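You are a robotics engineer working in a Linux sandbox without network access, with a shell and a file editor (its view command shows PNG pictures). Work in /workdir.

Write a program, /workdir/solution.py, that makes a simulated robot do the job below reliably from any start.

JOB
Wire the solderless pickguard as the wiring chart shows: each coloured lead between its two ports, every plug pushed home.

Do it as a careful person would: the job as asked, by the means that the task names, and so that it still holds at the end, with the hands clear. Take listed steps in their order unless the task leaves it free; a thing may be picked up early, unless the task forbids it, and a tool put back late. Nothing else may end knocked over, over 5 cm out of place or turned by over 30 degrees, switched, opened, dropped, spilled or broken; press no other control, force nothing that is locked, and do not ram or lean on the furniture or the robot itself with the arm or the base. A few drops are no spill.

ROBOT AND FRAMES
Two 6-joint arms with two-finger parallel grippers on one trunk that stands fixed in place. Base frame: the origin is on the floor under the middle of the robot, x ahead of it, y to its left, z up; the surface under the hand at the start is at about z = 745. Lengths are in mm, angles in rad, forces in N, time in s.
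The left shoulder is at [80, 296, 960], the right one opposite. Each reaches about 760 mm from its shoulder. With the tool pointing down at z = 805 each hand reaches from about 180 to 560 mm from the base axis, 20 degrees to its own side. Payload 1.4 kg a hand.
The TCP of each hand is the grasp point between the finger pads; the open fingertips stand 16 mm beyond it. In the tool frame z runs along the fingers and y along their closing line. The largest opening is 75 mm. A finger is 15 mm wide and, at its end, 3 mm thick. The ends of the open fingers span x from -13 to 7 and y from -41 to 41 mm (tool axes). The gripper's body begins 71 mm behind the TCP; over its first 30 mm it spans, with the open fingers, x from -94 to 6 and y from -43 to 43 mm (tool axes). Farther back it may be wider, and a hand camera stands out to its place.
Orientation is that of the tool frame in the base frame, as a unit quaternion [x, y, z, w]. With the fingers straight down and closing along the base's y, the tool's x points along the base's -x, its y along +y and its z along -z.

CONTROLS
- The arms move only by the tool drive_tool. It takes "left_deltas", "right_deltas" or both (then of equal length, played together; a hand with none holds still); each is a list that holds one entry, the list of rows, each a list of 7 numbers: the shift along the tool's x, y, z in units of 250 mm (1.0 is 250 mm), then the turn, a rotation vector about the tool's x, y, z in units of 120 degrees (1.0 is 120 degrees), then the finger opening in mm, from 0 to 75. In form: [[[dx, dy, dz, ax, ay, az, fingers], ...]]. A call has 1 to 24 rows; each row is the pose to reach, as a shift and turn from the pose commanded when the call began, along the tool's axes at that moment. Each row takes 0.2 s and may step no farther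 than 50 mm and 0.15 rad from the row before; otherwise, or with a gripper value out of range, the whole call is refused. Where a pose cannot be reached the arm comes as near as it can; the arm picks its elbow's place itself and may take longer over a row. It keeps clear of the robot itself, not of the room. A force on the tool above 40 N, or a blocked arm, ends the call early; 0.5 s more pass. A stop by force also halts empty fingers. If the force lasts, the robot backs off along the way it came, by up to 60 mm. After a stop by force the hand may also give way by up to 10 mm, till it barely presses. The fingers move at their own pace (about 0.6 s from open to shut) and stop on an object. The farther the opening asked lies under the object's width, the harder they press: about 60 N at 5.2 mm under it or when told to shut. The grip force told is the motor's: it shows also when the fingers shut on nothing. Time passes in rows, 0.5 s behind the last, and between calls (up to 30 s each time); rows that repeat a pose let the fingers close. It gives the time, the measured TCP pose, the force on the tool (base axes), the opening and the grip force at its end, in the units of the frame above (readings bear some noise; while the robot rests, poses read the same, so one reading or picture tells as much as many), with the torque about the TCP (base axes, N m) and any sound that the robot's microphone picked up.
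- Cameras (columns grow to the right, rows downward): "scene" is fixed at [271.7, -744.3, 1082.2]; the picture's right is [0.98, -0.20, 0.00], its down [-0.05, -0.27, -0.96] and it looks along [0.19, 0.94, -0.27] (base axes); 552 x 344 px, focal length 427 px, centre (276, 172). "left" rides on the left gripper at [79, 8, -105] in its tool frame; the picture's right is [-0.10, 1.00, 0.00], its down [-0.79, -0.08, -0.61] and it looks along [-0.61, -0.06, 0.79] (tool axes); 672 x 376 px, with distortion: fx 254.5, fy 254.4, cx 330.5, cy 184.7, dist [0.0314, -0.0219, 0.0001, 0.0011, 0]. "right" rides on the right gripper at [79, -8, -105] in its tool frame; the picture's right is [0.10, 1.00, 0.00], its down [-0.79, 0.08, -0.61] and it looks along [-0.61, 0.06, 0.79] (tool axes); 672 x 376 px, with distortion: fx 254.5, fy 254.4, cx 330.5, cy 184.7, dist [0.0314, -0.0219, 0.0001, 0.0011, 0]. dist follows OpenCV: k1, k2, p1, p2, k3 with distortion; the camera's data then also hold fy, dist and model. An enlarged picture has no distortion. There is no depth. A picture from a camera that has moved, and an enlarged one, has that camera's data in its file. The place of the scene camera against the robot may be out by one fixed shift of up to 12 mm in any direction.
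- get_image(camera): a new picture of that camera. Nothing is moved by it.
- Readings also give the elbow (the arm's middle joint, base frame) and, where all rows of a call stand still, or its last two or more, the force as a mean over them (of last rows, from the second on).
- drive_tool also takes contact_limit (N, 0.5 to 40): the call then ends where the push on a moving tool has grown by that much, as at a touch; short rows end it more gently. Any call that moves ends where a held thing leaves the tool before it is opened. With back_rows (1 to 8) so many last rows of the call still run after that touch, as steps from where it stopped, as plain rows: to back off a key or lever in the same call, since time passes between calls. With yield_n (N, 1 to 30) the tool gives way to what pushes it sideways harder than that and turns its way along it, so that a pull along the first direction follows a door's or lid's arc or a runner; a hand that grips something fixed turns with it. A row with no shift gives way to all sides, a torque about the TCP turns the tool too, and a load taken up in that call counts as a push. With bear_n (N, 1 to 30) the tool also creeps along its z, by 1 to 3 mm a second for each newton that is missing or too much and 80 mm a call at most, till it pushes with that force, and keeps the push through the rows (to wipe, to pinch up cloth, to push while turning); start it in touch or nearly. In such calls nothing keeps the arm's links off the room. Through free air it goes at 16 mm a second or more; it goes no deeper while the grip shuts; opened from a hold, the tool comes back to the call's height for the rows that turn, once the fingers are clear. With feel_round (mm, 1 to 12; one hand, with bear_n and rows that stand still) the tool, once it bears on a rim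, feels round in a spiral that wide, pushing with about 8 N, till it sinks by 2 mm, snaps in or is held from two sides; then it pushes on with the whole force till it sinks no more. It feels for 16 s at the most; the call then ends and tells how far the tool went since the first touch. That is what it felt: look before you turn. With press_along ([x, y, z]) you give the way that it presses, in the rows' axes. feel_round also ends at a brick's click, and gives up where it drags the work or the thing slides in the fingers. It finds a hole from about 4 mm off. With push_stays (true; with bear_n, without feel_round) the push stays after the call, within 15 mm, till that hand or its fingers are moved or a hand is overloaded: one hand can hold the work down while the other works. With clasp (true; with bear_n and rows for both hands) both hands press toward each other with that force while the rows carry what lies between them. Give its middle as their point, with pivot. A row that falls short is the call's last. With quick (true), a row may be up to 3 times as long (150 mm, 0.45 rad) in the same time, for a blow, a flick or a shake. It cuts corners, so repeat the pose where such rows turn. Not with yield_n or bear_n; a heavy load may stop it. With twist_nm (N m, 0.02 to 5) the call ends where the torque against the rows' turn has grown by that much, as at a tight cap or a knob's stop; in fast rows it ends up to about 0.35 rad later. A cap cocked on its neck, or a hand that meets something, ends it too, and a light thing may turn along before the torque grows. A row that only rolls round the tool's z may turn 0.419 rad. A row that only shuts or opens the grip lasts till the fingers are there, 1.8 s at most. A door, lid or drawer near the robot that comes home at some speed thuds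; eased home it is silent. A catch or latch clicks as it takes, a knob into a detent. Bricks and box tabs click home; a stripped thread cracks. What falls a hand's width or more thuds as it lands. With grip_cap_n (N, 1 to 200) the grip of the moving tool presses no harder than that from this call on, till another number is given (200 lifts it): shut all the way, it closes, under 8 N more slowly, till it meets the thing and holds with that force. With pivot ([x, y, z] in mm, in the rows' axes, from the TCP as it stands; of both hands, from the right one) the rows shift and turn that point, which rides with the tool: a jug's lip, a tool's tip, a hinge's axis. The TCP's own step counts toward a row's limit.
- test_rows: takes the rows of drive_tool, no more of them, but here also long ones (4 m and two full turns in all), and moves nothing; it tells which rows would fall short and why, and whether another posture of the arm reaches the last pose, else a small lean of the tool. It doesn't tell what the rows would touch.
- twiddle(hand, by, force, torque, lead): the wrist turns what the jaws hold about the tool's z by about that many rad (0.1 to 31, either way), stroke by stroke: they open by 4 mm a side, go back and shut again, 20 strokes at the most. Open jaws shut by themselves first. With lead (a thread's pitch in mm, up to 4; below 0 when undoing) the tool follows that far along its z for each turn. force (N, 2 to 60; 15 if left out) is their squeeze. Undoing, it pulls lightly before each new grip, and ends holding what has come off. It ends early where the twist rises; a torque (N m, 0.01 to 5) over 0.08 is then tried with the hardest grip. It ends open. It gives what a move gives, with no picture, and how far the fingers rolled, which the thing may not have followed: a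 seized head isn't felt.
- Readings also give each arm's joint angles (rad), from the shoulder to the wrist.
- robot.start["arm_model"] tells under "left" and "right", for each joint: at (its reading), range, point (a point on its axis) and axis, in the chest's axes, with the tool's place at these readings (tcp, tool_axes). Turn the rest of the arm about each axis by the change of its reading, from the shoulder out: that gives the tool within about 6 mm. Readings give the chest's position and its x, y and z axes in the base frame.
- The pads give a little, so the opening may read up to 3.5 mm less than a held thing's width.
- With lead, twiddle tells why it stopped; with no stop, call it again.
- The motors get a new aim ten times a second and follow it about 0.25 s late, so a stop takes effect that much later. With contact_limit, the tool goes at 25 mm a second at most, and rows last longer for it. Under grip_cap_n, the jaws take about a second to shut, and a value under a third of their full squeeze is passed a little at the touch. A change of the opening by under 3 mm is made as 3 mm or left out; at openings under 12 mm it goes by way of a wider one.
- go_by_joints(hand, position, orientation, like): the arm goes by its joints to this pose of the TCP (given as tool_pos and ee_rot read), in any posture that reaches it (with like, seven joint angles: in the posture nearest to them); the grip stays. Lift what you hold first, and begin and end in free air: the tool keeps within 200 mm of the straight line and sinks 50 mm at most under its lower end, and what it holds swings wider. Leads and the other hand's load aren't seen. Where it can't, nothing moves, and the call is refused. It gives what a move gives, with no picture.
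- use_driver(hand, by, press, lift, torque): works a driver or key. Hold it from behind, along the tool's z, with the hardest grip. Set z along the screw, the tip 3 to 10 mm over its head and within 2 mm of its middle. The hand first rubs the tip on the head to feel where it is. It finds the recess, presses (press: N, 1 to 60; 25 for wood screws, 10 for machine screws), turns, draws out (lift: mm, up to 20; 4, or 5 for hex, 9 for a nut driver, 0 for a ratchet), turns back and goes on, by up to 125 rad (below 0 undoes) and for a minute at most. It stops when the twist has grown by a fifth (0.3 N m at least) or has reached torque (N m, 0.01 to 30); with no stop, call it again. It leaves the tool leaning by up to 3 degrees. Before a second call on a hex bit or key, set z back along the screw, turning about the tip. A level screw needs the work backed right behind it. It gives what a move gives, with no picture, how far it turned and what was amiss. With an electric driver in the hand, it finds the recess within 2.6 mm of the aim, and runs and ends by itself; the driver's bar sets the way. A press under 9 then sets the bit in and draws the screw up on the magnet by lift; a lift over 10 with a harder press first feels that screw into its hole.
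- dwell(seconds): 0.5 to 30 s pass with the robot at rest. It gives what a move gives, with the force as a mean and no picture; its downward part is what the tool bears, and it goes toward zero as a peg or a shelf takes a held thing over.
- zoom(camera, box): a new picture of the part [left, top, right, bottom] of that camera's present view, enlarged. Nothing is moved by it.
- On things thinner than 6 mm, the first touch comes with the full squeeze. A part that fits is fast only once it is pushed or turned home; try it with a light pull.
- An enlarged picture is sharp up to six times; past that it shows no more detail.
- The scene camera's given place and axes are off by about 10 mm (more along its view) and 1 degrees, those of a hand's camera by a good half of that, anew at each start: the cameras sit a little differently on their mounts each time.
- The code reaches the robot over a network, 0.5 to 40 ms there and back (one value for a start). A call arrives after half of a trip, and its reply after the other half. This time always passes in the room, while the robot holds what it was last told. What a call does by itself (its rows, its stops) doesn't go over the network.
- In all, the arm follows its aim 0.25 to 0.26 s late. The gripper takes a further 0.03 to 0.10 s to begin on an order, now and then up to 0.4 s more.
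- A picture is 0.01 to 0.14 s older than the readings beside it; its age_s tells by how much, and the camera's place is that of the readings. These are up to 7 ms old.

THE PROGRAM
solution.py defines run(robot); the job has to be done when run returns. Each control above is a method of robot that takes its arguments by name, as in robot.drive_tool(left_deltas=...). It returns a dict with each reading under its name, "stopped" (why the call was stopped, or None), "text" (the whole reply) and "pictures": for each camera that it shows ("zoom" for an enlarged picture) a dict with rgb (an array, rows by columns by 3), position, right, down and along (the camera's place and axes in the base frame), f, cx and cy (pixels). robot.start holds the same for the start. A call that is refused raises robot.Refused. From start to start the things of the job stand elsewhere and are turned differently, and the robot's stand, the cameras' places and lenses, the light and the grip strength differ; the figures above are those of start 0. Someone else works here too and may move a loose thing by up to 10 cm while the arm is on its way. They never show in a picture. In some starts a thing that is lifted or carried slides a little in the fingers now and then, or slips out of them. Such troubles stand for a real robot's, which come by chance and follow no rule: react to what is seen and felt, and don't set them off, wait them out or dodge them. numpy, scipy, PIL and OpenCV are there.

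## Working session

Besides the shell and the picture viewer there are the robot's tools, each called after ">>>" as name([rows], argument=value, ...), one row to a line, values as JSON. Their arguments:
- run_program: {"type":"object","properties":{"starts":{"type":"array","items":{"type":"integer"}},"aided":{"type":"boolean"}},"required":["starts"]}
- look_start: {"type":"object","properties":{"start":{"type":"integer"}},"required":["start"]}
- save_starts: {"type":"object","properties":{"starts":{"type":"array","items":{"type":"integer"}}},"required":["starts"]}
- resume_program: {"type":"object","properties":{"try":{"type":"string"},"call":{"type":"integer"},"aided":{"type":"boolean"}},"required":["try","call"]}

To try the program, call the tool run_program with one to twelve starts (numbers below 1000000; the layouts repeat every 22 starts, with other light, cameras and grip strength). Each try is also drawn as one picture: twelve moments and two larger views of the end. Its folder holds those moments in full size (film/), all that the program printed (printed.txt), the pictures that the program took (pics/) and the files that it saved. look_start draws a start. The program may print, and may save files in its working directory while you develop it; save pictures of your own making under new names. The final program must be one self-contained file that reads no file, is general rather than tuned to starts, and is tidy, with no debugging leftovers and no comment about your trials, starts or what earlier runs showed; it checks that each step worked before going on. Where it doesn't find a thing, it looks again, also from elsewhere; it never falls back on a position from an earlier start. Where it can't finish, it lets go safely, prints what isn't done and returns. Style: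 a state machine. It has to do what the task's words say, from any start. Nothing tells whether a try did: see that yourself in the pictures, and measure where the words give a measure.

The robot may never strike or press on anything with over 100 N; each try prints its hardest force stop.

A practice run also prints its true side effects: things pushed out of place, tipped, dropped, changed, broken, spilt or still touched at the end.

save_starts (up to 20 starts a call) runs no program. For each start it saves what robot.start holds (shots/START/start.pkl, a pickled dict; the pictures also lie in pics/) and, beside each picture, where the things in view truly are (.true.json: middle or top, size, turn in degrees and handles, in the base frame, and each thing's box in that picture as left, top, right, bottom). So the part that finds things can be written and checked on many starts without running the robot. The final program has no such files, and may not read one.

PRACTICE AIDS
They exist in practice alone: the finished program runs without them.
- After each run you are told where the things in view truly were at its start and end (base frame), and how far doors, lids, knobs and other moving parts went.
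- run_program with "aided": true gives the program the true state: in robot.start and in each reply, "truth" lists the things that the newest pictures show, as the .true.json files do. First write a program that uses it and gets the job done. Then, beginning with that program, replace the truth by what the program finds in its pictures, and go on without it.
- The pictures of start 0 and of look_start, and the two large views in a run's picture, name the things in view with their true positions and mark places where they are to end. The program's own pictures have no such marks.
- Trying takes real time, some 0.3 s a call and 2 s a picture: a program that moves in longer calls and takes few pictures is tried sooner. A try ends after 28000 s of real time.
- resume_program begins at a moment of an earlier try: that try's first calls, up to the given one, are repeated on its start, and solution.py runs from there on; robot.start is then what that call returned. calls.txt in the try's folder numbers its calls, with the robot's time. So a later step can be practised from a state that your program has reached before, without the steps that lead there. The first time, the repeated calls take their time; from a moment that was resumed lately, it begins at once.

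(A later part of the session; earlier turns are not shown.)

```bash
cd /workdir; cat dev/vision.py dev/bench.py dev/plugs.py
```

```text
from model import *

# ---------------------------------------------------------------------------
# Pictures, and fitting known edges to them
# ---------------------------------------------------------------------------


class Shot:
    """One picture, free of distortion. `read` is the camera's frame by the robot's readings."""

    def __init__(self, picture):
        self.rgb = np.ascontiguousarray(picture["rgb"])
        self.f = float(picture["f"])
        self.centre = np.array([picture["cx"], picture["cy"]]) - 0.5
        if picture.get("dist") is not None:
            K = np.array([[self.f, 0, self.centre[0]], [0, self.f, self.centre[1]], [0, 0, 1]])
            self.rgb = cv2.undistort(self.rgb, K, np.array(picture["dist"], float))
        axes = np.array([picture["right"], picture["down"], picture["along"]]).T
        self.read = frame(Rot.from_matrix(axes).as_matrix(), picture["position"])
        self.height, self.width = self.rgb.shape[:2]
        self.smooth = cv2.GaussianBlur(self.rgb.astype(np.float32), (0, 0), 0.7)
        self.covered = np.zeros((self.height, self.width), np.uint8)
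        self.known_slopes = {}

    def slopes(self, step):
        """The change of colour along the columns and the rows, over about so many pixels."""
        if step not in self.known_slopes:
            image = cv2.GaussianBlur(self.smooth, (0, 0), 0.7 * step)
            self.known_slopes[step] = [cv2.Sobel(image, -1, *d) * float(0.5 + 0.5 * step) for d in ((1, 0), (0, 1))]
        return self.known_slopes[step]

    def project(self, points):
        """Pixels of points given in the camera's frame."""
        return points[..., :2] / np.maximum(points[..., 2:], 1.0) * self.f + self.centre

    def inside(self, pixels, border=3):
        return ((pixels >= border) & (pixels < (self.width - 1 - border, self.height - 1 - border))).all(-1)

    def silhouette(self, hulls, grow=0.0):
        """The mask of convex bodies, each given by its corners in the camera's frame."""
        mask = np.zeros_like(self.covered)
        for hull in hulls:
            corners = cv2.convexHull(np.round(self.project(hull) * 8).clip(-2e5, 2e5).astype(np.int32))
            cv2.fillConvexPoly(mask, corners, 1, shift=3)
            if grow >= 1:
                cv2.polylines(mask, [corners], True, 1, int(2 * grow), shift=3)
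        return mask

    def sample(self, image, pixels):
        pixels = np.asarray(pixels, np.float32)
        return cv2.remap(image, pixels[..., 0], pixels[..., 1], cv2.INTER_LINEAR, borderMode=cv2.BORDER_REPLICATE)


class Trace:
    """Edges as they should lie in a picture whose camera has the given frame among them."""

    def __init__(self, shot, edges, camera):
        edges = edges.moved(inv(camera))
        pixels = shot.project(edges.point)
        keep = (edges.point[:, 2] > 20) & shot.inside(pixels)
        at = np.round(pixels[keep]).astype(int)
        keep[keep] = shot.covered[at[:, 1], at[:, 0]] == 0
        self.shot, self.edges, pixels = shot, edges[keep], pixels[keep]
        point = self.edges.point
        along = unit(shot.project(point + 0.1 * self.edges.along) - pixels)
        normal = along[:, ::-1] * (1, -1)
        outward = ((shot.project(point + 0.1 * self.edges.out) - pixels) * normal).sum(1, keepdims=True)
        self.normal = normal * np.where(outward < 0, -1, 1)
        scale = shot.f / point[:, 2:]
        self.pixels = pixels + self.normal * self.edges.round[:, None] * scale
        pull = np.c_[self.normal, -(self.normal * point[:, :2]).sum(1) / point[:, 2]] * scale
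        self.slope = np.c_[-pull, np.cross(pull, point)]

    def __len__(self):
        return len(self.pixels)

    def search(self, reach):
        """How far out the picture's edge lies at each point, in pixels, and how clear it is (0 to 1)."""
        steps = np.arange(-reach - 1, reach + 1.01, 0.5)
        across = self.pixels[:, None] + self.normal[:, None] * steps[:, None]
        side = self.normal[:, None, ::-1] * (1, -1)
        profile = sum(self.shot.sample(self.shot.smooth, across + k * side) for k in (-1, 0, 1)) / 3
        change = profile[:, 2:] - profile[:, :-2]
        colour = self.edges.colour[:, None]
        score = np.where(colour.any(2), (change * colour).sum(2), np.linalg.norm(change, axis=2) / 1.7)
        steps, rows = steps[1:-1], np.arange(len(self))
        best = (score * np.exp(-0.5 * (steps / reach) ** 2))[:, 1:-1].argmax(1) + 1
        for _ in range(2):
            best = np.clip(best + (score[rows, best + 1] > score[rows, best]) * 1
                           - (score[rows, best - 1] > score[rows, best]), 1, len(steps) - 2)
        a, b, c = (score[rows, best + k] for k in (-1, 0, 1))
        peak = (b >= a) & (b >= c)
        offset = steps[best] + peak * 0.25 * (a - c) / np.minimum(a - 2 * b + c, -1e-6)
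        return offset, peak * np.clip((b - 2.5) / 10, 0, 1)

    def match(self, reach, step):
        """How well the edges can be laid on the picture's by a shift of up to `reach` pixels, and that shift."""
        gx, gy = self.shot.slopes(step)
        some = slice(None, None, len(self) // 400 + 1)
        shifts = np.mgrid[-reach:reach + 0.1:step, -reach:reach + 0.1:step].reshape(2, -1).T
        at = self.pixels[some] + shifts[:, None]
        normal, colour = self.normal[some].astype(np.float32), self.edges.colour[some].astype(np.float32)
        change = self.shot.sample(gx, at) * normal[:, :1] + self.shot.sample(gy, at) * normal[:, 1:]
        score = np.where(colour.any(1), (change * colour).sum(2), np.linalg.norm(change, axis=2) / 1.7)
        score = np.tanh(score / 60).mean(1)
        return score.max(), shifts[score.argmax()]

    def best_shift(self, reach):
        return self.match(reach, max(1.0, reach / 14))[1]


def doubt(pivot, mm, degrees):
    """The information of a camera frame that is known to `mm` at the frame `pivot` and to `degrees` about it."""
    back = inv(pivot)
    R, p = back[:3, :3], back[:3, 3]
    A = np.block([[R, np.cross(np.eye(3), p) @ R], [np.zeros((3, 3)), R]])
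    sigma = np.r_[np.broadcast_to(mm, 3), np.radians(np.broadcast_to(degrees, 3))]
    return A.T @ (A / sigma[:, None] ** 2)


class Fit:
    """The camera frame that lays edges(eye) on the pictures, near a prior frame with the given information."""

    def __init__(self, shots, edges, prior, information, reaches, start=None):
        self.camera = prior if start is None else start
        self.good, self.count = 0.0, 0
        for reach in reaches:
            visible = edges(self.camera[:3, 3])
            traces = [t for t in (Trace(shot, visible, self.camera) for shot in shots) if len(t)]
            if not traces:
                break
            offset, clear = np.hstack([trace.search(reach) for trace in traces])
            slope = np.vstack([trace.slope for trace in traces])
            pull = information @ untwist(inv(self.camera) @ prior)
            step = np.zeros(6)
            for width in (1.0, 0.7, 0.5, 0.4, 0.33, 0.33):
                miss = offset - slope @ step
                weight = clear / (1 + (miss / (width * reach)) ** 2) ** 2
                step = np.linalg.solve((slope.T * weight) @ slope + information, (slope.T * weight) @ offset + pull)
            self.camera = self.camera @ twist(step)
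            self.good, self.count = float(((clear > 0.1) & (np.abs(miss) < 0.9)).sum()), len(miss)
            self.traces, self.miss, self.clear = traces, miss, clear  # DEV

    @property
    def share(self):
        return self.good / max(self.count, 1)


def slid(camera, shot, pixels, depth):
    """The camera frame, moved so that things at that depth shift by so many pixels."""
    return camera @ shift(*(-np.asarray(pixels) * depth / shot.f), 0)
from hand import *

# ---------------------------------------------------------------------------
# What is known of the bench
# ---------------------------------------------------------------------------


class Plug:
    """`facing` is 1 where the cord leaves along the board's x, and -1 where it leaves against it."""

    def __init__(self, colour, facing, hole):
        self.colour, self.facing, self.hole = colour, facing, hole
        self.row, self.proud, self.presses = HOLES[hole][1], False, 0

    def frame_in(self, hole, height=0.0):
        return shift(*(HOLES[hole] + height * UP)) @ turn("z", 90 - 90 * self.facing)


class Bench:
    def __init__(self):
        self.base = np.eye(4)
        self.hands, self.plugs, self.sounds = [], [], ""
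        self.fixed_edges, self.fixed_boxes = board_model()
        self.plug_edges = Edges.box((-5, 5, -6, 6, 0, BODY), ANY, 2.0, 1.0)
        self.note = lambda *a, **k: None  # DEV

    def partner(self, plug):
        return next(other for other in self.plugs if other.colour == plug.colour and other is not plug)

    def boxes(self):
        plugs = [np.repeat(HOLES[plug.hole], 2) + (-5, 5, -6, 6, 0, BODY) for plug in self.plugs if plug.hole]
        return np.vstack([self.fixed_boxes, *plugs])

    def edges(self, eye):
        """The edges that show from a place."""
        plugs = [self.plug_edges.moved(shift(*HOLES[plug.hole])) for plug in self.plugs if plug.hole]
        edges = Edges.join([self.fixed_edges, *plugs]).seen_from(eye)
        surface = edges.point + unit(edges.out) * (edges.round[:, None] + 0.2)
        return edges[~behind(surface, eye, self.boxes())]

    def clear_height(self, places, reach=14.0):
        """The top of whatever stands within `reach` of each place."""
        boxes, xy = self.boxes(), np.asarray(places)[:, None, :2]
        gap = np.linalg.norm(np.maximum(0, np.maximum(boxes[:, [0, 2]] - xy, xy - boxes[:, [1, 3]])), axis=2)
        return np.where(gap < reach, boxes[:, 5], 0).max(1)


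def board_candidates(shot):
    """Likely frames of the board in the base frame, from the pattern of its green circuit boards."""
    cell, level = 3.0, 745 + DECK
    x, y = np.mgrid[100:760:cell, -450:450:cell]
    seen = apply(inv(shot.read), np.stack([x, y, np.full_like(x, level)], -1))
    pixels = shot.project(seen)
    rgb = shot.sample(shot.smooth, pixels) / np.median(shot.smooth.max(2))
    visible = shot.inside(pixels) & (seen[..., 2] > 50) & (shot.sample(shot.covered, pixels) == 0)
    green = np.clip(((rgb[..., 1] - rgb[..., 0]) / (rgb.sum(2) + 0.15) - 0.02) * 12, 0, 1)
    evidence = np.where(visible, green - 0.3, 0).astype(np.float32)
    found = []
    for yaw in range(-24, 25, 4):
        grid = np.mgrid[-60:61, -60:61].transpose(1, 2, 0) * cell @ turn("z", yaw)[:2, :2]
        u, v = grid[..., 0], grid[..., 1]
        pattern = np.any([(u > a) & (u < b) & (v > c) & (v < d) for a, b, c, d in CIRCUIT_BOARDS], 0).astype(np.float32)
        pattern -= 0.7 * cv2.GaussianBlur(pattern, (0, 0), 5)
        score = cv2.filter2D(evidence, -1, pattern, borderType=cv2.BORDER_CONSTANT)
        at = np.unravel_index(score.argmax(), score.shape)
        found.append((score[at], shift(x[at], y[at], level - DECK) @ turn("z", yaw)))
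    return [board for _, board in sorted(found, key=lambda item: -item[0])[:3]]


def find_board(shot, bench):
    """The best fit of the board's edges to a picture taken from above."""
    fits = []
    for board in board_candidates(shot):
        for rise in (-14, 0, 14):
            camera = inv(board) @ shot.read
            middle = apply(inv(camera), (-45, -20, DECK))
            camera = camera @ shift(*(-unit(middle) * rise))
            trace = Trace(shot, bench.edges(camera[:3, 3]), camera)
            if len(trace) > 300:
                start = slid(camera, shot, trace.best_shift(7), middle[2])
                fits.append(Fit([shot], bench.edges, camera, doubt(shift(*middle), 15, 5), (7, 6, 5, 4, 3, 3, 2, 2), start))
                if fits[-1].share > 0.66:
                    return fits[-1]
    return max((fit for fit in fits if fit.share > 0.5), key=lambda fit: fit.good, default=None)


def colour_at(shot, camera, points):
    """The middle colour that a picture shows at some points; None if most are hidden."""
    seen = apply(inv(camera), points)
    pixels = shot.project(seen)[None]
    shown = (seen[:, 2] > 30) & shot.inside(pixels)[0] & (shot.sample(shot.covered, pixels)[0] == 0)
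    return np.median(shot.sample(shot.smooth, pixels)[0, shown], 0) if shown.mean() > 0.3 else None


def white_of(hand):
    """The colour of the ports' white tops in the hand's last wide picture."""
    rims = [HOLES[port] + (x, y, 0) for port in PORTS for x, y in ((-6, -6), (-6, 6), (-5, 0), (0, 7), (0, -7))]
    camera = hand.pose @ hand.mount
    colours = [colour_at(hand.wide, camera, points) for points in np.reshape(rims, (len(PORTS), -1, 3))]
    return np.percentile([colour for colour in colours if colour is not None], 60, axis=0)


def unlike(rgb, colour):
    """How far colours, as shares of white, are from a named one, in usual deviations."""
    rgb, known = np.maximum(rgb, 0.02), np.array(COLOURS[colour])
    total = rgb.sum(-1)
    hue = np.linalg.norm(rgb / total[..., None] - known / known.sum(), axis=-1)
    return np.hypot(hue / 0.035, np.log(total / known.sum()) / 0.35)


def read_racks(hands):
    """The colour of the lead in each row of the racks; None if too many rows are hidden."""
    inside = np.mgrid[-2:3:2, -2:3:2, 7:14:3].reshape(3, -1).T
    names, cost = list(CHART), np.zeros((len(RACK_ROWS), len(CHART)))
    for row, y in enumerate(RACK_ROWS):
        hand = hands[y < 0]
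        seen = [colour_at(hand.wide, hand.pose @ hand.mount, inside + (x, y, RACK_TOP)) for x in RACK_ENDS]
        seen = [rgb / hand.white for rgb in seen if rgb is not None]
        if seen:
            rgb = max(seen, key=lambda rgb: unlike(rgb, "wood"))
            cost[row] = [min(unlike(rgb, name), 6) for name in names]
    rows, columns = linear_sum_assignment(cost)
    hands[0].bench.note('colours', cost=np.round(cost[rows, columns], 1), names=[names[column] for column in columns])  # DEV
    return [names[column] for column in columns] if (~cost.any(1)).sum() < 2 else None
from bench import *

# ---------------------------------------------------------------------------
# Seeing plugs: in a hole, between the pads, and free
# ---------------------------------------------------------------------------

BODY_MAP, NOSE_MAP = 8, 9


def sight_standing(hand, plug, camera):
    """The frame of a plug in its hole, from the last enlarged picture; None if it is not there."""
    fits, loose = [], plug.hole in RACK_HOLES
    for yaw in (0, -18, 18) if loose else (0,):
        prior = inv(plug.frame_in(plug.hole) @ turn("z", yaw)) @ camera
        information = doubt(inv(prior), *(((1.2, 1.2, 0.4), (4, 4, 10)) if loose else ((0.05, 0.3, 1.5), (1, 0.3, 2))))
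        fits.append(Fit([hand.close], standing_plug, prior, information, (14, 10, 6, 4, 3, 2, 2)))
    best = max(fits, key=lambda fit: fit.good)
    hand.bench.note('standing', hand, fit=best, plug=plug, frame=camera @ inv(best.camera))  # DEV
    return camera @ inv(best.camera) if best.share > 0.36 and best.count > 50 else None


def sight_held(hand):
    """Find how the plug sits between the pads, from its four level edges in the last enlarged picture.

    How far it is from the camera hardly shows, and is kept; but a long shift is taken as a slide along its axis.
    """
    shot, eye, middle = hand.close, hand.mount[:3, 3], apply(hand.hold, MIDDLE)
    sight = unit((middle - eye) * (1, 0, 1))
    across, steps, clear = np.cross((0, 1, 0), sight), np.arange(-24, 24, 0.1), []
    for strip in (np.arange(-2.4, 2.5, 0.2), np.r_[-5.1:-4.1:0.1, 4.2:5.2:0.1]):
        grid = middle + steps[:, None, None] * across + strip[:, None] * (0, 1, 0)
        profile = np.log(shot.sample(shot.smooth, shot.project(apply(inv(hand.mount), grid))) + 12).mean(1)
        change = np.linalg.norm(np.roll(profile, 3, 0) - np.roll(profile, -3, 0), axis=1)
        clear.append(change / (change + 0.17))
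    corners = (-1.6, 0, -6.6), (-4, 0, 1), (-4.45, 0, BODY), (4, 0, 15.8)
    tilts, shifts = np.arange(-15, 15.1, 0.5), np.arange(-7, 7.01, 0.1)
    seen = np.array([apply(about(middle, turn("y", tilt)) @ hand.hold, corners) for tilt in tilts]) - eye
    places = (seen @ across + (0.4, 1, 0, -1)) / (seen @ sight) * ((middle - eye) @ sight)
    score = sum(np.interp(places[:, k, None] + shifts, steps, profile)
                for k, profile in enumerate((clear[0], clear[1], (clear[0] + clear[1]) / 2, clear[1])))
    i, j = np.unravel_index((score - 0.03 * shifts ** 2 - 0.013 * tilts[:, None] ** 2).argmax(), score.shape)
    near, axis = np.clip(shifts[j], -2, 2), hand.hold[:3, 2]
    hand.hold = shift(*(near * across + (shifts[j] - near) * axis / (axis @ across))) @ about(middle, turn("y", tilts[i])) @ hand.hold
    hand.bench.note('held', hand, hold=hand.hold, a=shifts[j], t=tilts[i], sc=score[i, j], pics=[shot.picture['index']])  # DEV


def colour_maps(rgb, colour):
    """From 1 to 0: how like a lead's colour some colours (as shares of white) are, and how unlike black."""
    return 1 / (1 + (unlike(rgb, colour) / 3.5) ** 4), 1 - 1 / (1 + (rgb.mean(-1) / 0.33) ** 6)


def plug_marks(eye):
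    """Points on and around a plug, seen from a place: for each the map that counts there, and its weight."""
    body = np.vstack([np.mgrid[-3:4:6, -4:5:8, 2:16:6.5].reshape(3, -1).T, BOOT + np.outer((0, 3), (1, 0, 0))])
    nose = np.mgrid[0:1, -2:3:2, -6:-1:2].reshape(3, -1).T
    nose = nose[~behind(nose, eye, np.array([(-5.8, 5.8, -6.8, 6.8, -0.8, BODY)]), 0)]
    rim = Edges.box((-5, 5, -6, 6, 0, BODY), ANY, 4).seen_from(eye)
    outward = unit(np.cross(rim.along, eye - rim.point))
    around = rim.point + 2 * outward * np.sign((outward * rim.out).sum(1, keepdims=True))
    parts = (body, BODY_MAP, 0.4 / len(body)), (around, BODY_MAP, -0.4 / len(around)), (nose, NOSE_MAP, -0.02)
    return (np.vstack([points for points, _, _ in parts]),
            *(np.concatenate([np.full(len(part[0]), part[k]) for part in parts]) for k in (1, 2)))


@lru_cache(None)
def plug_looks():
    """A free plug in many attitudes, seen along z: its turn, and for each of its features a place, a map and a weight."""
    looks = []
    for k in range(200):
        view = Rot.from_euler("YZ", (np.arccos(1 - (k + 0.5) / 100), 2.39996 * k)).as_matrix()
        eye = MIDDLE - 180 * view[2]
        edges, (marks, kinds, weights) = loose_plug(eye), plug_marks(eye)
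        length = np.linalg.norm(np.cross(edges.along, view[2]), axis=1) * np.where(edges.point[:, 2] < 0, 0.6, 1)
        edges = edges[np.searchsorted(length.cumsum(), (np.arange(50) + 0.5) / 50 * length.sum())]
        points = np.vstack([edges.point + unit(edges.out) * edges.round[:, None], marks]) - MIDDLE
        points /= 1 + points @ view[2][:, None] / 180
        for roll in range(0, 360, 12):
            R = turn("z", roll)[:3, :3] @ view
            directions = np.round(np.arctan2(edges.along @ R[1], edges.along @ R[0]) / np.pi * 8).astype(int) % 8
            looks.append((R, points @ R[:2].T, np.r_[directions, kinds], np.float32([0.02] * 50 + [*weights])))
    return looks


def feature_maps(shot, white, colour, plane, half):
    """For each square mm of a plane before the camera: the edges in eight directions, and the colour maps."""
    grid = np.mgrid[-half:half + 1, -half:half + 1, 0:1].reshape(3, 2 * half + 1, -1).T
    pixels = shot.project(apply(plane, grid))
    rgb = shot.sample(cv2.GaussianBlur(shot.smooth, (0, 0), 0.4 * shot.f / plane[2, 3]), pixels)
    gx, gy = (cv2.Sobel(np.log(rgb + 12), -1, *d, ksize=1) for d in ((1, 0), (0, 1)))
    change = np.array([np.linalg.norm(gy * np.cos(a) - gx * np.sin(a), axis=2) for a in np.arange(8) * np.pi / 8])
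    change = np.maximum(0, change - np.roll(change, 4, 0))
    maps = np.float32([*(cv2.GaussianBlur(c / (c + 0.15), (0, 0), 0.5) for c in change), *colour_maps(rgb / white, colour)])
    return maps * (shot.inside(pixels) & (shot.sample(shot.covered, pixels) == 0))


def guess_plugs(shot, white, colour, expected, reach, spread):
    """Frames that a plug may have in the camera's frame, within `reach` mm and `spread` degrees of an expected one."""
    point, found, guesses = apply(expected, MIDDLE), [], []
    right = unit(np.cross((0, 1, 0), point))
    plane = frame(np.c_[right, np.cross(unit(point), right), unit(point)], point)
    windows = sliding_window_view(feature_maps(shot, white, colour, plane, reach + 25), (2 * reach + 1,) * 2, (1, 2))
    attitude = (inv(plane) @ expected)[:3, :3]
    for R, places, kinds, weights in plug_looks():
        for scale in (0.88, 1.0, 1.14) if (R * attitude).sum() > 0.99 + 2 * np.cos(spread * DEGREE) else ():
            x, y = np.round(places.T * scale).astype(int) + 25
            score = np.tensordot(weights, windows[kinds, y, x], 1)
            found.append((score.max(), np.unravel_index(score.argmax(), score.shape), scale, R))
    for _, (row, column), scale, R in sorted(found, key=lambda item: -item[0])[:500]:
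        plug = frame(plane[:3, :3] @ R, apply(plane, (column - reach, row - reach, 0)) / scale) @ shift(*-MIDDLE)
        if all(angle(plug, other) > 20 or np.linalg.norm((plug - other)[:2, 3]) > 8 for other in guesses):
            guesses.append(plug)
        if len(guesses) > spread / 5:
            break
    return guesses


def fit_loose(shot, white, colour, start):
    """A fit of a free plug from a guess of its frame. Its `merit` also counts the colours."""
    reaches = np.geomspace(max(10, 2.4 * shot.f / start[2, 3]), 2, 7).round()
    fit = Fit([shot], loose_plug, inv(start), doubt(start @ shift(*MIDDLE), 12, 10), (*reaches, 2))
    marks, kinds, weights = plug_marks(fit.camera[:3, 3])
    body, nose = colour_maps(shot.sample(shot.smooth, shot.project(apply(inv(fit.camera), marks))[None])[0] / white, colour)
    fit.merit = fit.share + weights @ np.where(kinds == BODY_MAP, body, nose) + 0.0004 * min(fit.count, 250)
    return fit


def sight_loose(hand, colour, expected, reach, spread, trust):
    """The frame of a free plug, or None. It is searched within `reach` mm and `spread` degrees of an expected frame.

    The plug's body looks alike from several sides; `trust` is how much the expected attitude and distance count.
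    """
    camera = hand.pose @ hand.mount
    expected = inv(camera) @ expected
    shot = hand.shot(apply(hand.mount @ expected, MIDDLE), np.clip(0.72 * expected[2, 3] / (reach + 14), 1.5, 5.5))
    surprise = lambda seen: min(1, angle(seen, expected) / 60) + ((seen - expected)[2, 3] / 60) ** 2
    merit = lambda fit: fit.merit - trust * surprise(inv(fit.camera))
    guesses = guess_plugs(shot, hand.white, colour, expected, reach, spread)
    guesses += [shift(*(apply(guess, MIDDLE) - apply(expected, MIDDLE))) @ expected for guess in (expected, *guesses[:2])]
    fits = [fit_loose(shot, hand.white, colour, guess) for guess in guesses]
    alike = [turn("z", yaw) @ turn("x", flip) for yaw in (0, 90, 180, 270) for flip in (0, 180)]
    for turns in (alike, [turn(axis, degrees) for axis in "xyz" for degrees in (-12, 12)]):
        fits += [fit_loose(shot, hand.white, colour, inv(best.camera) @ about(MIDDLE, T))
                 for best in sorted(fits, key=merit)[-2:] for T in turns]
    best = max(fits, key=merit)
    hand.bench.note('loose', hand, fit=best, frame=camera @ inv(best.camera), expected=expected, merit=best.merit, colour=colour, white=hand.white, args=(reach, spread, trust))  # DEV
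    return camera @ inv(best.camera) if best.share > 0.45 and merit(best) + trust > 0.7 and best.count > 80 else None


def patches(hand, colour):
    """Places where the last wide picture shows a patch of a lead's colour, about as big as a plug; the clearest first."""
    shot, camera, bench = hand.wide, hand.pose @ hand.mount, hand.bench
    flat, boxes = np.mgrid[-190:136:2, -430:380:2].reshape(2, -1).T, bench.boxes()
    places = np.c_[flat, bench.clear_height(flat, 0.1) + 7]
    grid = places.reshape(163, -1, 3)
    seen = apply(inv(camera), grid)
    pixels = shot.project(seen)
    sockets = [apply(inv(camera), [*product(*box.reshape(3, 2))]) for box in boxes if box[5] >= PORT_TOP]
    hidden = shot.covered | shot.silhouette([hull for hull in sockets if hull[:, 2].min() > 10], 1)
    shown = shot.inside(pixels) & (seen[..., 2] > 50) & (shot.sample(hidden, pixels) == 0)
    shown &= ~behind(places, camera[:3, 3], boxes).reshape(shown.shape)
    like = np.float32(colour_maps(shot.sample(shot.smooth, pixels) / hand.white, colour)[0] * shown)
    score = cv2.blur(cv2.erode(like, np.ones((3, 3))), (3, 3)) - 1.2 * cv2.blur(like, (19, 19))
    peaks = (score > 0.2) & (score >= cv2.dilate(score, np.ones((19, 19))))
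    return grid[peaks][np.argsort(-score[peaks])][:5]
```

```bash
cd /workdir; nproc; free -g; ls runs | tail -40; cat tmp/s.sh; cat tmp/mo.py; cat tmp/pl2.py
```

```text
2
               total        used        free      shared  buff/cache   available
Mem:               3           0           3           0           0           3
Swap:              0           0           0
026_start13
027_start13
027_start6
028_start20
030_start10
030_start11
030_start12
030_start14
030_start16
030_start17
030_start18
030_start2
030_start20
030_start21
030_start6
030_start9
031_start14
031_start17
031_start21
031_start23
031_start24
031_start25
031_start26
031_start27
031_start31
031_start32
031_start37
031_start41
032_start36
032_start38
032_start39
032_start43
032_start44
032_start45
032_start47
032_start48
032_start49
032_start53
032_start59
032_start63
# s.sh run_start from to : notes between call numbers
awk -v a=$2 -v b=$3 '$1>=a && $1<=b' /workdir/runs/$1/notes.txt | grep -v "drive \[.stops so far[^,]*,[^,]*\] None" | cut -c1-${4:-190}
# mo.py cols scale overlay(0/1) run:idx[,idx..] ...   crop centre option via env CROP=x0,y0,x1,y1
import os
from rp import *
cols=int(sys.argv[1]); sc=float(sys.argv[2]); ov=int(sys.argv[3]); ims=[]
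crop=[int(v) for v in os.environ.get('CROP','0,0,672,378').split(',')]
for a in sys.argv[4:]:
    r,ii=a.split(':'); R=Run(r if '_' in r else os.environ.get('RUN','024')+'_start'+r)
    for i in map(int,ii.split(',')):
        s=R.shot(i); k=sc*672/s.width; im=cv2.resize(s.rgb[:,:,::-1],(int(672*sc),int(378*sc)),interpolation=cv2.INTER_CUBIC if k>1 else cv2.INTER_AREA)
        g=float(os.environ.get('GAMMA',1)); im=(255*(im/255.)**g).astype(np.uint8)
        for e in R.ev if ov else []:
            if i in e.get('pics',[]) and 'camera' in e:
                fn={'standing':standing_plug,'loose':loose_plug}.get(e['kind'])
                if e['kind'] in('fix','lost') and ov>1:
                    b=Bench(); b.plugs=[Plug(*p) for p in e['plugs'] if p[2]]; fn=b.edges
                if fn:
                    t=Trace(s,fn(e['camera'][:3,3]),e['camera'])
                    for p in t.pixels[::2]: cv2.circle(im,tuple((p*k+(k-1)/2).round().astype(int)),1,(0,255,0) if e['kind'] in('fix','lost') else (255,0,255),-1)
        x0,y0,x1,y1=[int(v*sc) for v in crop]; im=im[y0:y1,x0:x1].copy()
        cv2.putText(im,f'{r[-7:]}:{i}',(5,18),0,.55,(0,255,255),2); ims.append(im)
while len(ims)%cols: ims.append(ims[0]*0)
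cv2.imwrite('/workdir/tmp/m.png',np.vstack([np.hstack(ims[k:k+cols]) for k in range(0,len(ims),cols)]))
import sys,pickle,time; sys.path.insert(0,'/workdir/dev')
import plan
from machine import *
class Rb: start=pickle.load(open('shots/0/start.pkl','rb'))
for x,y in [(x+float(sys.argv[1]),y+float(sys.argv[2])*np.sign(y-10)) for x,y in ((420,45),(470,-5),(470,45),(470,-105),(420,-105),(370,45),(470,-55),(370,-55),(370,-5),(420,95))]:
    b=Bench(); b.base=inv(shift(x,y,739)); b.hands=[Hand(Rb,n,b) for n in('left','right')]
    P=Planner(b); o=P.order(); print(x,y,[round(h.room(pointing((-45,190*h.side,220),5)),2) for h in b.hands],[round(P.nearest_hand(np.array([-75,yy,51]))[1].room(pointing((-75,yy,170),15)),2) for yy in(40,-90)],'look',[[round(h.room(pointing((a,c*h.side,z),12)),2) for a,c,z in PLUG_LOOKOUTS] for h in b.hands])
    taken=frozenset();out=[]
    for col in o:
        s=col+' '
        p=P.first_ports(col,taken,*map(P.ports_for,b.hands))
        s+='/'.join(f'{a}@{P.lean[h,a]}' for h,a in zip(b.hands,p))
        final=set(p)==set(CHART[col]); k=max((0,1),key=lambda i:(in_line(p[1-i],p[i]),(b.hands[i].side==outward(col))!=final)); h2=b.hands[1-k]
        for sw in np.radians((0,20,40)):
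            rm=[h2.room(shift(*(HOLES[p[k]]+(-APART*np.sin(sw),APART*h2.side*np.cos(sw),z)))@turn('x',-t*h2.side)@inv(upright_hold(P.lean[h2,p[1-k]]))) for z,t in((80,26),(50,32))]
            if min(rm)>.08: break
        rm+=[b.hands[k].room(shift(*(HOLES[p[k]]+75*UP))@turn('x',12*h2.side)@inv(upright_hold(P.lean[b.hands[k],p[k]])))]
        if min(rm)<0.05 or sw: s+=f' [WAIT {np.degrees(sw):.0f} {np.round(rm,2)}]'
        while set(p)!=set(CHART[col]):
            n=P.walks(CHART[col],taken)[p][1]; k=int(n[0]==p[0]); _,l,h=P.mover(p[k],n[k]); W=lifted_way(col,HOLES[p[k]],n[k],p[1-k]); T=next((t for t in(0,10,20,30) if all(h.room(shift(*w)@turn('y',-t)@inv(upright_hold(l)))>.12 for w in W)),'NO'); s+=f' [{p[k]}>{n[k]} {h.name[0]}{l}+{T}'+' X'*int(crosses(HOLES[p[k]],HOLES[n[k]],HOLES[p[1-k]]))+' IL'*int(in_line(p[1-k],n[k]))+']'; p=n
        out.append(s); taken|=set(CHART[col])
    print('    ','\n     '.join(x for x in out if '[' in x or 'NONE' in x))
```

```bash
cd /workdir; ls runs/030_start6 runs/027_start13 runs/031_start26; grep -n "=====\|TROUBLE" runs/030_start6/notes.txt | head -60; echo; grep -n "=====\|TROUBLE" runs/027_start13/notes.txt | head -60
```

```text
runs/027_start13:
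calls.txt
film
film.png
log.pkl
notes.txt
pics
printed.txt
snaps.pkl
solution.py

runs/030_start6:
calls.txt
film
film.png
log.pkl
notes.txt
pics
printed.txt
snaps.pkl
solution.py

runs/031_start26:
calls.txt
film
film.png
log.pkl
notes.txt
pics
printed.txt
snaps.pkl
solution.py
2:0 t0.0 ===== CALIBRATE None [] real 0 cpu 0
5:3 t1.8 ===== LOCATE None [] real 4 cpu 0
8:6 t4.0 ===== SURVEY None [] real 8 cpu 1
12:9 t5.7 ===== CHOOSE None [] real 12 cpu 1
13:9 t5.7 ===== TAKE white ['SELECTOR N', 'SELECTOR B'] real 12 cpu 1
21:23 t18.6 ===== LIFT white ['SELECTOR N', 'SELECTOR B'] real 32 cpu 2
22:25 t24.4 ===== CATCH white ['SELECTOR N', 'SELECTOR B'] real 40 cpu 3
25:30 t37.7 !!!!! TROUBLE the white plug is lost from sight
27:31 t37.7 ===== RECOVER white ['SELECTOR N', 'SELECTOR B'] real 69 cpu 7
28:36 t47.0 ===== LIFT white ['SELECTOR N', 'SELECTOR B'] real 76 cpu 7
29:36 t47.0 ===== CATCH white ['SELECTOR N', 'SELECTOR B'] real 76 cpu 7
36:50 t69.2 ===== LOWER white ['SELECTOR N', 'SELECTOR B'] real 112 cpu 14
40:55 t74.0 ===== SEAT white ['SELECTOR N', 'SELECTOR B'] real 125 cpu 14
52:69 t91.2 ===== SEAT white ['SELECTOR N', 'SELECTOR B'] real 157 cpu 15
65:86 t113.4 ===== CHOOSE white ['SELECTOR N', 'SELECTOR B'] real 197 cpu 16
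66:86 t113.4 ===== WALK white ['SELECTOR N', 'SELECTOR B'] real 197 cpu 16
75:100 t127.9 ===== SEAT white ['NECK', 'SELECTOR B'] real 217 cpu 17
88:117 t154.3 ===== CHOOSE white ['NECK', 'SELECTOR B'] real 260 cpu 18
89:117 t154.3 ===== TAKE yellow ['SELECTOR M', 'MIDDLE'] real 260 cpu 18
96:128 t162.9 ===== LIFT yellow ['SELECTOR M', 'MIDDLE'] real 276 cpu 18
97:130 t168.7 ===== CATCH yellow ['SELECTOR M', 'MIDDLE'] real 285 cpu 18
103:142 t191.0 ===== LOWER yellow ['SELECTOR M', 'MIDDLE'] real 323 cpu 23
107:147 t195.9 ===== SEAT yellow ['SELECTOR M', 'MIDDLE'] real 336 cpu 24
121:165 t215.6 ===== SEAT yellow ['SELECTOR M', 'MIDDLE'] real 371 cpu 25
134:181 t237.7 ===== CHOOSE yellow ['SELECTOR M', 'MIDDLE'] real 419 cpu 25
135:181 t237.7 ===== TAKE red ['SELECTOR B', 'BRIDGE'] real 419 cpu 25
141:189 t242.8 ===== TAKE red ['SELECTOR B', 'BRIDGE'] real 428 cpu 26
148:202 t256.1 ===== LIFT red ['SELECTOR B', 'BRIDGE'] real 447 cpu 27
149:204 t261.7 ===== CATCH red ['SELECTOR B', 'BRIDGE'] real 457 cpu 27
157:223 t297.1 ===== CATCH red ['SELECTOR B', 'BRIDGE'] real 527 cpu 35
159:226 t304.2 !!!!! TROUBLE the red plug hangs out of reach
161:227 t304.2 ===== RECOVER red ['SELECTOR B', 'BRIDGE'] real 554 cpu 40
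162:232 t317.8 ===== LIFT red ['SELECTOR B', 'BRIDGE'] real 565 cpu 40
163:232 t317.8 ===== CATCH red ['SELECTOR B', 'BRIDGE'] real 565 cpu 40
165:235 t322.4 !!!!! TROUBLE the red plug hangs out of reach
167:236 t322.4 ===== RECOVER red ['SELECTOR B', 'BRIDGE'] real 582 cpu 45
168:241 t336.3 ===== LIFT red ['SELECTOR B', 'BRIDGE'] real 590 cpu 45
169:241 t336.3 ===== CATCH red ['SELECTOR B', 'BRIDGE'] real 590 cpu 45
171:245 t346.8 !!!!! TROUBLE the red plug hangs out of reach
173:246 t346.8 ===== RECOVER red ['SELECTOR B', 'BRIDGE'] real 620 cpu 50
174:251 t360.6 ===== LIFT red ['SELECTOR B', 'BRIDGE'] real 629 cpu 50
175:251 t360.6 ===== CATCH red ['SELECTOR B', 'BRIDGE'] real 629 cpu 50
177:255 t370.9 !!!!! TROUBLE the red plug hangs out of reach
179:256 t370.9 ===== RECOVER red ['SELECTOR B', 'BRIDGE'] real 656 cpu 53
180:261 t383.0 ===== LIFT red ['SELECTOR B', 'BRIDGE'] real 666 cpu 53
181:261 t383.0 ===== CATCH red ['SELECTOR B', 'BRIDGE'] real 666 cpu 53
183:264 t387.7 !!!!! TROUBLE the red plug hangs out of reach
185:265 t387.7 ===== RECOVER red ['SELECTOR B', 'BRIDGE'] real 686 cpu 59
186:270 t401.9 ===== LIFT red ['SELECTOR B', 'BRIDGE'] real 695 cpu 59
187:270 t401.9 ===== CATCH red ['SELECTOR B', 'BRIDGE'] real 695 cpu 59
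189:274 t412.3 !!!!! TROUBLE the red plug hangs out of reach

2:0 t0.0 ===== CALIBRATE None [] real 0 cpu 0
5:3 t2.2 ===== LOCATE None [] real 5 cpu 0
8:6 t4.2 ===== SURVEY None [] real 9 cpu 1
12:9 t5.9 ===== CHOOSE None [] real 13 cpu 1
13:9 t5.9 ===== TAKE purple ['VOLUME OUT', 'JACK SIG'] real 13 cpu 1
19:18 t12.4 ===== TAKE purple ['VOLUME OUT', 'JACK SIG'] real 26 cpu 2
25:26 t17.6 ===== TAKE purple ['VOLUME OUT', 'JACK SIG'] real 36 cpu 3
26:26 t17.6 ===== FETCH purple ['VOLUME OUT', 'JACK SIG'] real 36 cpu 3
37:43 t36.4 ===== LIFT purple ['VOLUME OUT', 'JACK SIG'] real 72 cpu 12
39:46 t41.8 ===== CATCH purple ['VOLUME OUT', 'JACK SIG'] real 85 cpu 12
41:49 t50.3 !!!!! TROUBLE the purple plug hangs out of reach
43:50 t50.3 ===== RECOVER purple ['VOLUME OUT', 'JACK SIG'] real 123 cpu 18
44:55 t64.6 ===== LIFT purple ['VOLUME OUT', 'JACK SIG'] real 137 cpu 18
46:56 t64.6 ===== CATCH purple ['VOLUME OUT', 'JACK SIG'] real 138 cpu 18
48:59 t69.5 !!!!! TROUBLE the purple plug hangs out of reach
50:60 t69.5 ===== RECOVER purple ['VOLUME OUT', 'JACK SIG'] real 162 cpu 23
51:65 t83.6 ===== LIFT purple ['VOLUME OUT', 'JACK SIG'] real 177 cpu 23
53:66 t83.6 ===== CATCH purple ['VOLUME OUT', 'JACK SIG'] real 178 cpu 23
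56:72 t98.2 !!!!! TROUBLE the purple plug hangs out of reach
58:73 t98.2 ===== RECOVER purple ['VOLUME OUT', 'JACK SIG'] real 227 cpu 35
59:78 t115.7 ===== LIFT purple ['VOLUME OUT', 'JACK SIG'] real 239 cpu 35
61:79 t115.7 ===== CATCH purple ['VOLUME OUT', 'JACK SIG'] real 240 cpu 35
63:83 t126.2 !!!!! TROUBLE the purple plug hangs out of reach
```

```bash
cd /workdir; ls shots | tr '\n' ' '; ls shots/6 shots/13 shots/6/pics 2>/dev/null; ls pics | head
```

```text
0 1 10 11 12 13 14 15 16 17 18 19 2 20 21 22 23 24 25 28 3 35 4 42 5 50 57 6 7 8 9 shots/13:
pics
start.pkl

shots/6:
pics
start.pkl

shots/6/pics:
000_left.json
000_left.png
000_left.true.json
000_right.json
000_right.png
000_right.true.json
000_scene.json
000_scene.png
000_scene.true.json
```

```bash
cd /workdir; tmp/s.sh 030_start6 181 236; echo; tmp/s.sh 027_start13 9 85; grep -h -i "red\|purple" -A8 shots/6/pics/000_scene.true.json | head -60
```

```text
181 t237.7 ===== CHOOSE yellow ['SELECTOR M', 'MIDDLE'] real 419 cpu 25
181 t237.7 ===== TAKE red ['SELECTOR B', 'BRIDGE'] real 419 cpu 25
183 t240.4 l   fix [-79.63 318.08 138.64] jump [-0.05 -0.76 -0.49] 0.2 deg share 0.77 765 [76] w 23.8
186 t241.8 l   fix [-82.45 318.32  55.98] jump [0.27 0.67 0.38] 0.1 deg share 0.67 462 [77, 78] w 23.8
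186 t241.8 l     standing ('red', 1, 'rack -80 +319') [-78.77 317.61  14.13] up [ 0.76 -0.07] yaw 0 share 0.14 179 [78]
189 t242.8 l   fix [-87.38 317.7   68.05] jump [-0.03 -1.16 -0.67] 0.2 deg share 0.72 531 [79, 80] w 23.8
189 t242.8 l     standing ('red', 1, 'rack -80 +319') [-78.85 317.56  14.11] up [ 0.71 -0.15] yaw 0 share 0.14 179 [80]
189 t242.8 ===== TAKE red ['SELECTOR B', 'BRIDGE'] real 428 cpu 26
191 t245.2 l   fix [ 77.13 321.46 139.54] jump [-0.38 -0.08  0.83] 0.5 deg share 0.87 207 [81] w 23.8
194 t246.7 l   fix [ 78.23 318.83  56.53] jump [-1.01  0.65  1.44] 0.5 deg share 0.78 236 [82, 83] w 23.8
194 t246.7 l     standing ('red', -1, 'rack +80 +319') [ 80.63 318.6   14.63] up [-4.94  0.26] yaw 180 share 0.77 179 [83]
196 t249.0 l   fix [ 77.5  316.36  36.71] jump [-0.47 -1.43 -0.22] 0.1 deg share 0.83 191 [84] w 23.8
198 t251.1 l   fix [ 78.67 320.09  36.65] jump [-0.22  0.16  0.5 ] 0.2 deg share 0.82 177 [85] w 23.8
200 t253.3 l   fix [ 78.75 319.38  35.67] jump [ 0.27  0.28 -0.15] 0.2 deg share 0.80 179 [86] w 23.8
202 t256.1 ===== LIFT red ['SELECTOR B', 'BRIDGE'] real 447 cpu 27
204 t261.7 ===== CATCH red ['SELECTOR B', 'BRIDGE'] real 457 cpu 27
207 t269.2 r     loose  [ 35.9   91.79 440.87] up [  9.41 -44.03] yaw 162 share 0.78 289 [87] merit 1.23 off 83 deg [-4.52  5.6   2.76]
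207 t269.2 r      arrange lean=28 motion=[-50.   -40.   -90.     0.     0.    -0.79]
210 t278.8 r     loose  [-11.28  50.34 346.12] up [-30.44 -39.67] yaw 129 share 0.82 229 [88] merit 1.26 off 17 deg [ 4.81 -1.93 -0.87]
212 t280.8 r     loose  [-11.26  50.15 346.34] up [-30.21 -39.88] yaw 129 share 0.85 228 [89] merit 1.31 off 1 deg [-0.17  0.17 -0.17]
214 t282.6 r     loose  [-11.57  50.35 346.44] up [-30.12 -40.02] yaw 130 share 0.89 222 [90] merit 1.26 off 0 deg [0.06 0.22 0.31]
216 t285.3 r     loose  [-10.91  49.96 346.32] up [-30.11 -39.96] yaw 129 share 0.88 239 [91] merit 1.25 off 1 deg [-0.21 -0.43 -0.61]
218 t287.3 r     held [ 4.83  0.   18.7 ] lean 28.0 a -0.2 t 0.5 score 3.43 [92]
223 t297.1 ===== CATCH red ['SELECTOR B', 'BRIDGE'] real 527 cpu 35
226 t304.2 l     loose  [  54.58 -159.97  477.86] up [-45.27 -15.57] yaw -91 share 0.69 246 [93] merit 1.17 off 110 deg [25.43  6.61 39.82]
226 t304.2 !!!!! TROUBLE the red plug hangs out of reach
227 t304.2 SCENE 94
227 t304.2 ===== RECOVER red ['SELECTOR B', 'BRIDGE'] real 554 cpu 40
232 t317.8 ===== LIFT red ['SELECTOR B', 'BRIDGE'] real 565 cpu 40
232 t317.8 ===== CATCH red ['SELECTOR B', 'BRIDGE'] real 565 cpu 40
235 t322.4 l     loose  [  53.97 -164.15  434.33] up [-37.9   20.81] yaw -117 share 0.67 192 [95] merit 1.07 off 111 deg [23.05  5.11 39.46]
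235 t322.4 !!!!! TROUBLE the red plug hangs out of reach
236 t322.4 SCENE 96
236 t322.4 ===== RECOVER red ['SELECTOR B', 'BRIDGE'] real 582 cpu 45

9 t5.9 r   fix [ -44.7  -190.07  219.68] jump [0.05 0.33 0.02] 0.3 deg share 0.79 1821 [5] w 75.0
9 t5.9       colours cost=[0.3 0.9 0.2 0.4 0.4 2.  2.7 1.3] names=['yellow', 'blue', 'white', 'red', 'orange', 'black', 'green', 'purple']
9 t5.9 ===== CHOOSE None [] real 13 cpu 1
9 t5.9 ===== TAKE purple ['VOLUME OUT', 'JACK SIG'] real 13 cpu 1
12 t9.8 r   fix [ -77.94 -320.97  137.45] jump [ 4.2  -1.04 -0.11] 1.1 deg share 0.87 1246 [6] w 24.1
15 t11.3 r   fix [ -81.2  -318.27   55.11] jump [1.03 0.28 0.87] 0.2 deg share 0.80 641 [7, 8] w 24.1
15 t11.3 r     standing ('purple', 1, 'rack -80 -319') [ -78.   -311.79   15.14] up [ 5.6  -3.04] yaw -19 share 0.30 179 [8]
18 t12.4 r   fix [ -86.06 -318.78   68.43] jump [ 0.37 -0.34 -0.21] 0.1 deg share 0.83 825 [9, 10] w 24.1
18 t12.4 r     standing ('purple', 1, 'rack -80 -319') [ -79.13 -317.58   14.2 ] up [2.28 0.68] yaw -0 share 0.12 179 [10]
18 t12.4 ===== TAKE purple ['VOLUME OUT', 'JACK SIG'] real 26 cpu 2
20 t15.0 r   fix [  77.3  -314.98  143.66] jump [-1.25  2.88  1.93] 0.5 deg share 0.83 368 [11] w 24.1
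23 t16.5 r   fix [  79.03 -319.29   55.88] jump [-0.63  0.28 -1.68] 0.3 deg share 0.74 317 [12, 13] w 24.1
23 t16.5 r     standing ('purple', -1, 'rack +80 -319') [  81.48 -317.53   14.87] up [-6.13  0.61] yaw 180 share 0.25 179 [13]
26 t17.6 r   fix [  72.29 -319.51   68.06] jump [-0.   -1.15 -0.35] 0.3 deg share 0.77 374 [14, 15] w 24.1
26 t17.6 r     standing ('purple', -1, 'rack +80 -319') [  81.54 -317.41   14.35] up [-2.86 -1.43] yaw -179 share 0.31 162 [15]
26 t17.6 ===== TAKE purple ['VOLUME OUT', 'JACK SIG'] real 36 cpu 3
26 t17.6 ===== FETCH purple ['VOLUME OUT', 'JACK SIG'] real 36 cpu 3
28 t20.0 r   fix [ -59.64 -280.45  190.64] jump [ 0.18 -0.4   0.14] 0.2 deg share 0.86 1690 [16] w 75.0
30 t21.0 r   fix [ -59.66 -280.18  190.11] jump [ 0.27 -0.63 -0.12] 0.2 deg share 0.86 1670 [17] w 75.0
31 t21.0 r     loose  [ -78.51 -314.39   29.47] up [-37.53  11.24] yaw -14 share 0.70 220 [18] merit 1.11 off 45 deg [ -0.5   12.44 -11.56]
32 t21.0 r     loose  [  69.01 -347.24    7.57] up [-47.41  11.09] yaw 173 share 0.73 194 [19] merit 1.08 off 171 deg [-1.42  7.41 -5.28]
33 t21.0 r     loose  [ 48.73 191.86  53.03] up [-19.46 -44.37] yaw 79 share 0.97 30 [20] merit 0.98 off 91 deg [-60.15  12.26 -46.77]
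35 t28.4 r   fix [ -85.51 -312.19  141.9 ] jump [0.43 0.78 0.67] 0.1 deg share 0.89 1047 [21] w 26.0
37 t29.5 r   fix [ -86.  -312.1   97.7] jump [-0.61  1.11  0.33] 0.1 deg share 0.86 741 [22] w 26.0
38 t29.5 r     loose  [ -84.21 -312.89   20.67] up [13.05 -2.37] yaw -15 share 0.64 242 [23] merit 1.05 off 56 deg [  0.49 -10.     3.46]
40 t32.8 r     loose  [ -83.06 -313.17   20.8 ] up [ 2.75 -0.66] yaw -15 share 0.66 190 [24] merit 1.01 off 11 deg [-0.08  1.03  0.61]
42 t34.5 r     loose  [ -85.21 -312.96   21.14] up [12.51 -2.51] yaw -16 share 0.68 247 [25] merit 1.03 off 10 deg [-0.15 -1.51 -1.59]
43 t36.4 ===== LIFT purple ['VOLUME OUT', 'JACK SIG'] real 72 cpu 12
44 t36.4 SCENE 26
46 t41.8 ===== CATCH purple ['VOLUME OUT', 'JACK SIG'] real 85 cpu 12
49 t50.3 l     loose  [ 102.97 -161.24  462.12] up [-30.83  20.11] yaw 143 share 0.59 215 [27] merit 0.92 off 56 deg [25.43  8.77  9.87]
49 t50.3 !!!!! TROUBLE the purple plug hangs out of reach
50 t50.3 SCENE 28
50 t50.3 ===== RECOVER purple ['VOLUME OUT', 'JACK SIG'] real 123 cpu 18
55 t64.6 ===== LIFT purple ['VOLUME OUT', 'JACK SIG'] real 137 cpu 18
56 t64.6 SCENE 29
56 t64.6 ===== CATCH purple ['VOLUME OUT', 'JACK SIG'] real 138 cpu 18
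59 t69.5 l     loose  [ 102.67 -161.68  416.88] up [-27.89  20.19] yaw 142 share 0.58 215 [30] merit 0.94 off 58 deg [26.07  7.45  8.12]
59 t69.5 !!!!! TROUBLE the purple plug hangs out of reach
60 t69.5 SCENE 31
60 t69.5 ===== RECOVER purple ['VOLUME OUT', 'JACK SIG'] real 162 cpu 23
65 t83.6 ===== LIFT purple ['VOLUME OUT', 'JACK SIG'] real 177 cpu 23
66 t83.6 SCENE 32
66 t83.6 ===== CATCH purple ['VOLUME OUT', 'JACK SIG'] real 178 cpu 23
70 t93.9 l     loose  [ 105.49 -256.44  493.27] up [-19.04  35.57] yaw 9 share 0.42 193 [33] merit 0.50 off 122 deg [-3.29 32.03 37.83]
72 t98.2 l     loose  [ 124.2  -202.43  472.96] up [29.45  2.79] yaw -9 share 0.84 255 [34] merit 1.22 off 130 deg [38.99 43.55 -4.41]
72 t98.2 !!!!! TROUBLE the purple plug hangs out of reach
73 t98.2 SCENE 35
73 t98.2 ===== RECOVER purple ['VOLUME OUT', 'JACK SIG'] real 227 cpu 35
78 t115.7 ===== LIFT purple ['VOLUME OUT', 'JACK SIG'] real 239 cpu 35
79 t115.7 SCENE 36
79 t115.7 ===== CATCH purple ['VOLUME OUT', 'JACK SIG'] real 240 cpu 35
83 t126.2 l     loose  [ 118.31 -185.62  424.44] up [-23.42  28.81] yaw 126 share 0.78 215 [37] merit 1.08 off 50 deg [ 26.52 -12.72  30.92]
83 t126.2 !!!!! TROUBLE the purple plug hangs out of reach
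84 t126.2 SCENE 38
84 t126.2 END real 279 cpu 41
{"time_s": 0.0, "things": [{"name": "white lead", "centre": [420.0, 326.0, 759.0], "corners": [[348.0, 326.0, 765.0], [493.0, 326.0, 765.0], [493.0, 326.0, 765.0], [348.0, 326.0, 765.0]], "top_z": 765.0, "box": [160, 264, 248, 284]}, {"name": "white plug", "centre": [340.0, 326.0, 758.0], "size": [10.0, 12.0, 24.0], "yaw": 0.0, "tilt": 0, "foot_top_z": [746.0, 770.0], "box": [247, 278, 258, 294]}, {"name": "white plug", "centre": [500.0, 326.0, 758.0], "size": [10.0, 12.0, 24.0], "yaw": 180.0, "tilt": 0, "foot_top_z": [746.0, 770.0], "box": [151, 259, 161, 273]}, {"name": "yellow lead", "centre": [420.0, 250.0, 759.0], "corners": [[348.0, 250.0, 765.0], [493.0, 250.0, 765.0], [493.0, 250.0, 765.0], [348.0, 250.0, 765.0]], "top_z": 765.0, "box": [187, 245, 268, 262]}, {"name": "yellow plug", "centre": [340.0, 250.0, 758.0], "size": [10.0, 12.0, 24.0], "yaw": 0.0, "tilt": 0, "foot_top_z": [746.0, 770.0], "box": [268, 257, 277, 270]}, {"name": "yellow plug", "centre": [500.0, 250.0, 758.0], "size": [10.0, 12.0, 24.0], "yaw": 180.0, "tilt": 0, "foot_top_z": [746.0, 770.0], "box": [179, 241, 188, 254]}, {"name": "red lead", "centre": [420.0, 377.0, 760.0], "corners": [[492.0, 364.0, 765.0], [492.0, 364.0, 765.0], [352.0, 389.0, 756.0], [352.0, 389.0, 756.0]], "top_z": 765.0, "box": [145, 275, 226, 313]}, {"name": "red plug", "centre": [350.0, 395.0, 745.0], "size": [10.0, 12.0, 24.0], "yaw": -165.0, "tilt": 90, "foot_top_z": [740.0, 750.0], "box": [218, 312, 230, 328]}, {"name": "red plug", "centre": [500.0, 364.0, 759.0], "size": [10.0, 12.0, 24.0], "yaw": 180.0, "tilt": 4, "foot_top_z": [746.0, 771.0], "box": [135, 269, 146, 285]}, {"name": "blue lead", "centre": [420.0, 288.0, 759.0], "corners": [[348.0, 288.0, 765.0], [493.0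, 288.0, 765.0], [493.0, 288.0, 765.0], [348.0, 288.0, 765.0]], "top_z": 765.0, "box": [174, 254, 258, 273]}, {"name": "blue plug", "centre": [340.0, 288.0, 758.0], "size": [10.0, 12.0, 24.0], "yaw": 0.0, "tilt": 0, "foot_top_z": [746.0, 770.0], "box": [258, 267, 268, 281]}, {"name": "blue plug", "centre": [500.0, 288.0, 758.0], "size": [10.0, 12.0, 24.0], "yaw": 180.0, "tilt": 0, "foot_top_z": [746.0, 770.0], "box": [166, 250, 175, 263]}, {"name": "green lead", "centre": [420.0, -236.0, 759.0], "corners": [[347.0, -236.0, 765.0], [492.0, -236.0, 765.0], [492.0, -236.0, 765.0], [347.0, -236.0, 765.0]], "top_z": 765.0, "box": [285, 178, 339, 186]}, {"name": "green plug", "centre": [340.0, -236.0, 758.0], "size": [10.0, 12.0, 24.0], "yaw": 0.0, "tilt": 0, "foot_top_z": [746.0, 770.0]}, {"name": "green plug", "centre": [500.0, -236.0, 758.0], "size": [10.0, 12.0, 24.0], "yaw": 180.0, "tilt": 0, "foot_top_z": [746.0, 770.0]}, {"name": "orange lead", "centre": [420.0, -160.0, 759.0], "corners": [[347.0, -160.0, 765.0], [492.0, -160.0, 765.0], [492.0, -160.0, 765.0], [347.0, -160.0, 765.0]], "top_z": 765.0}]}
```

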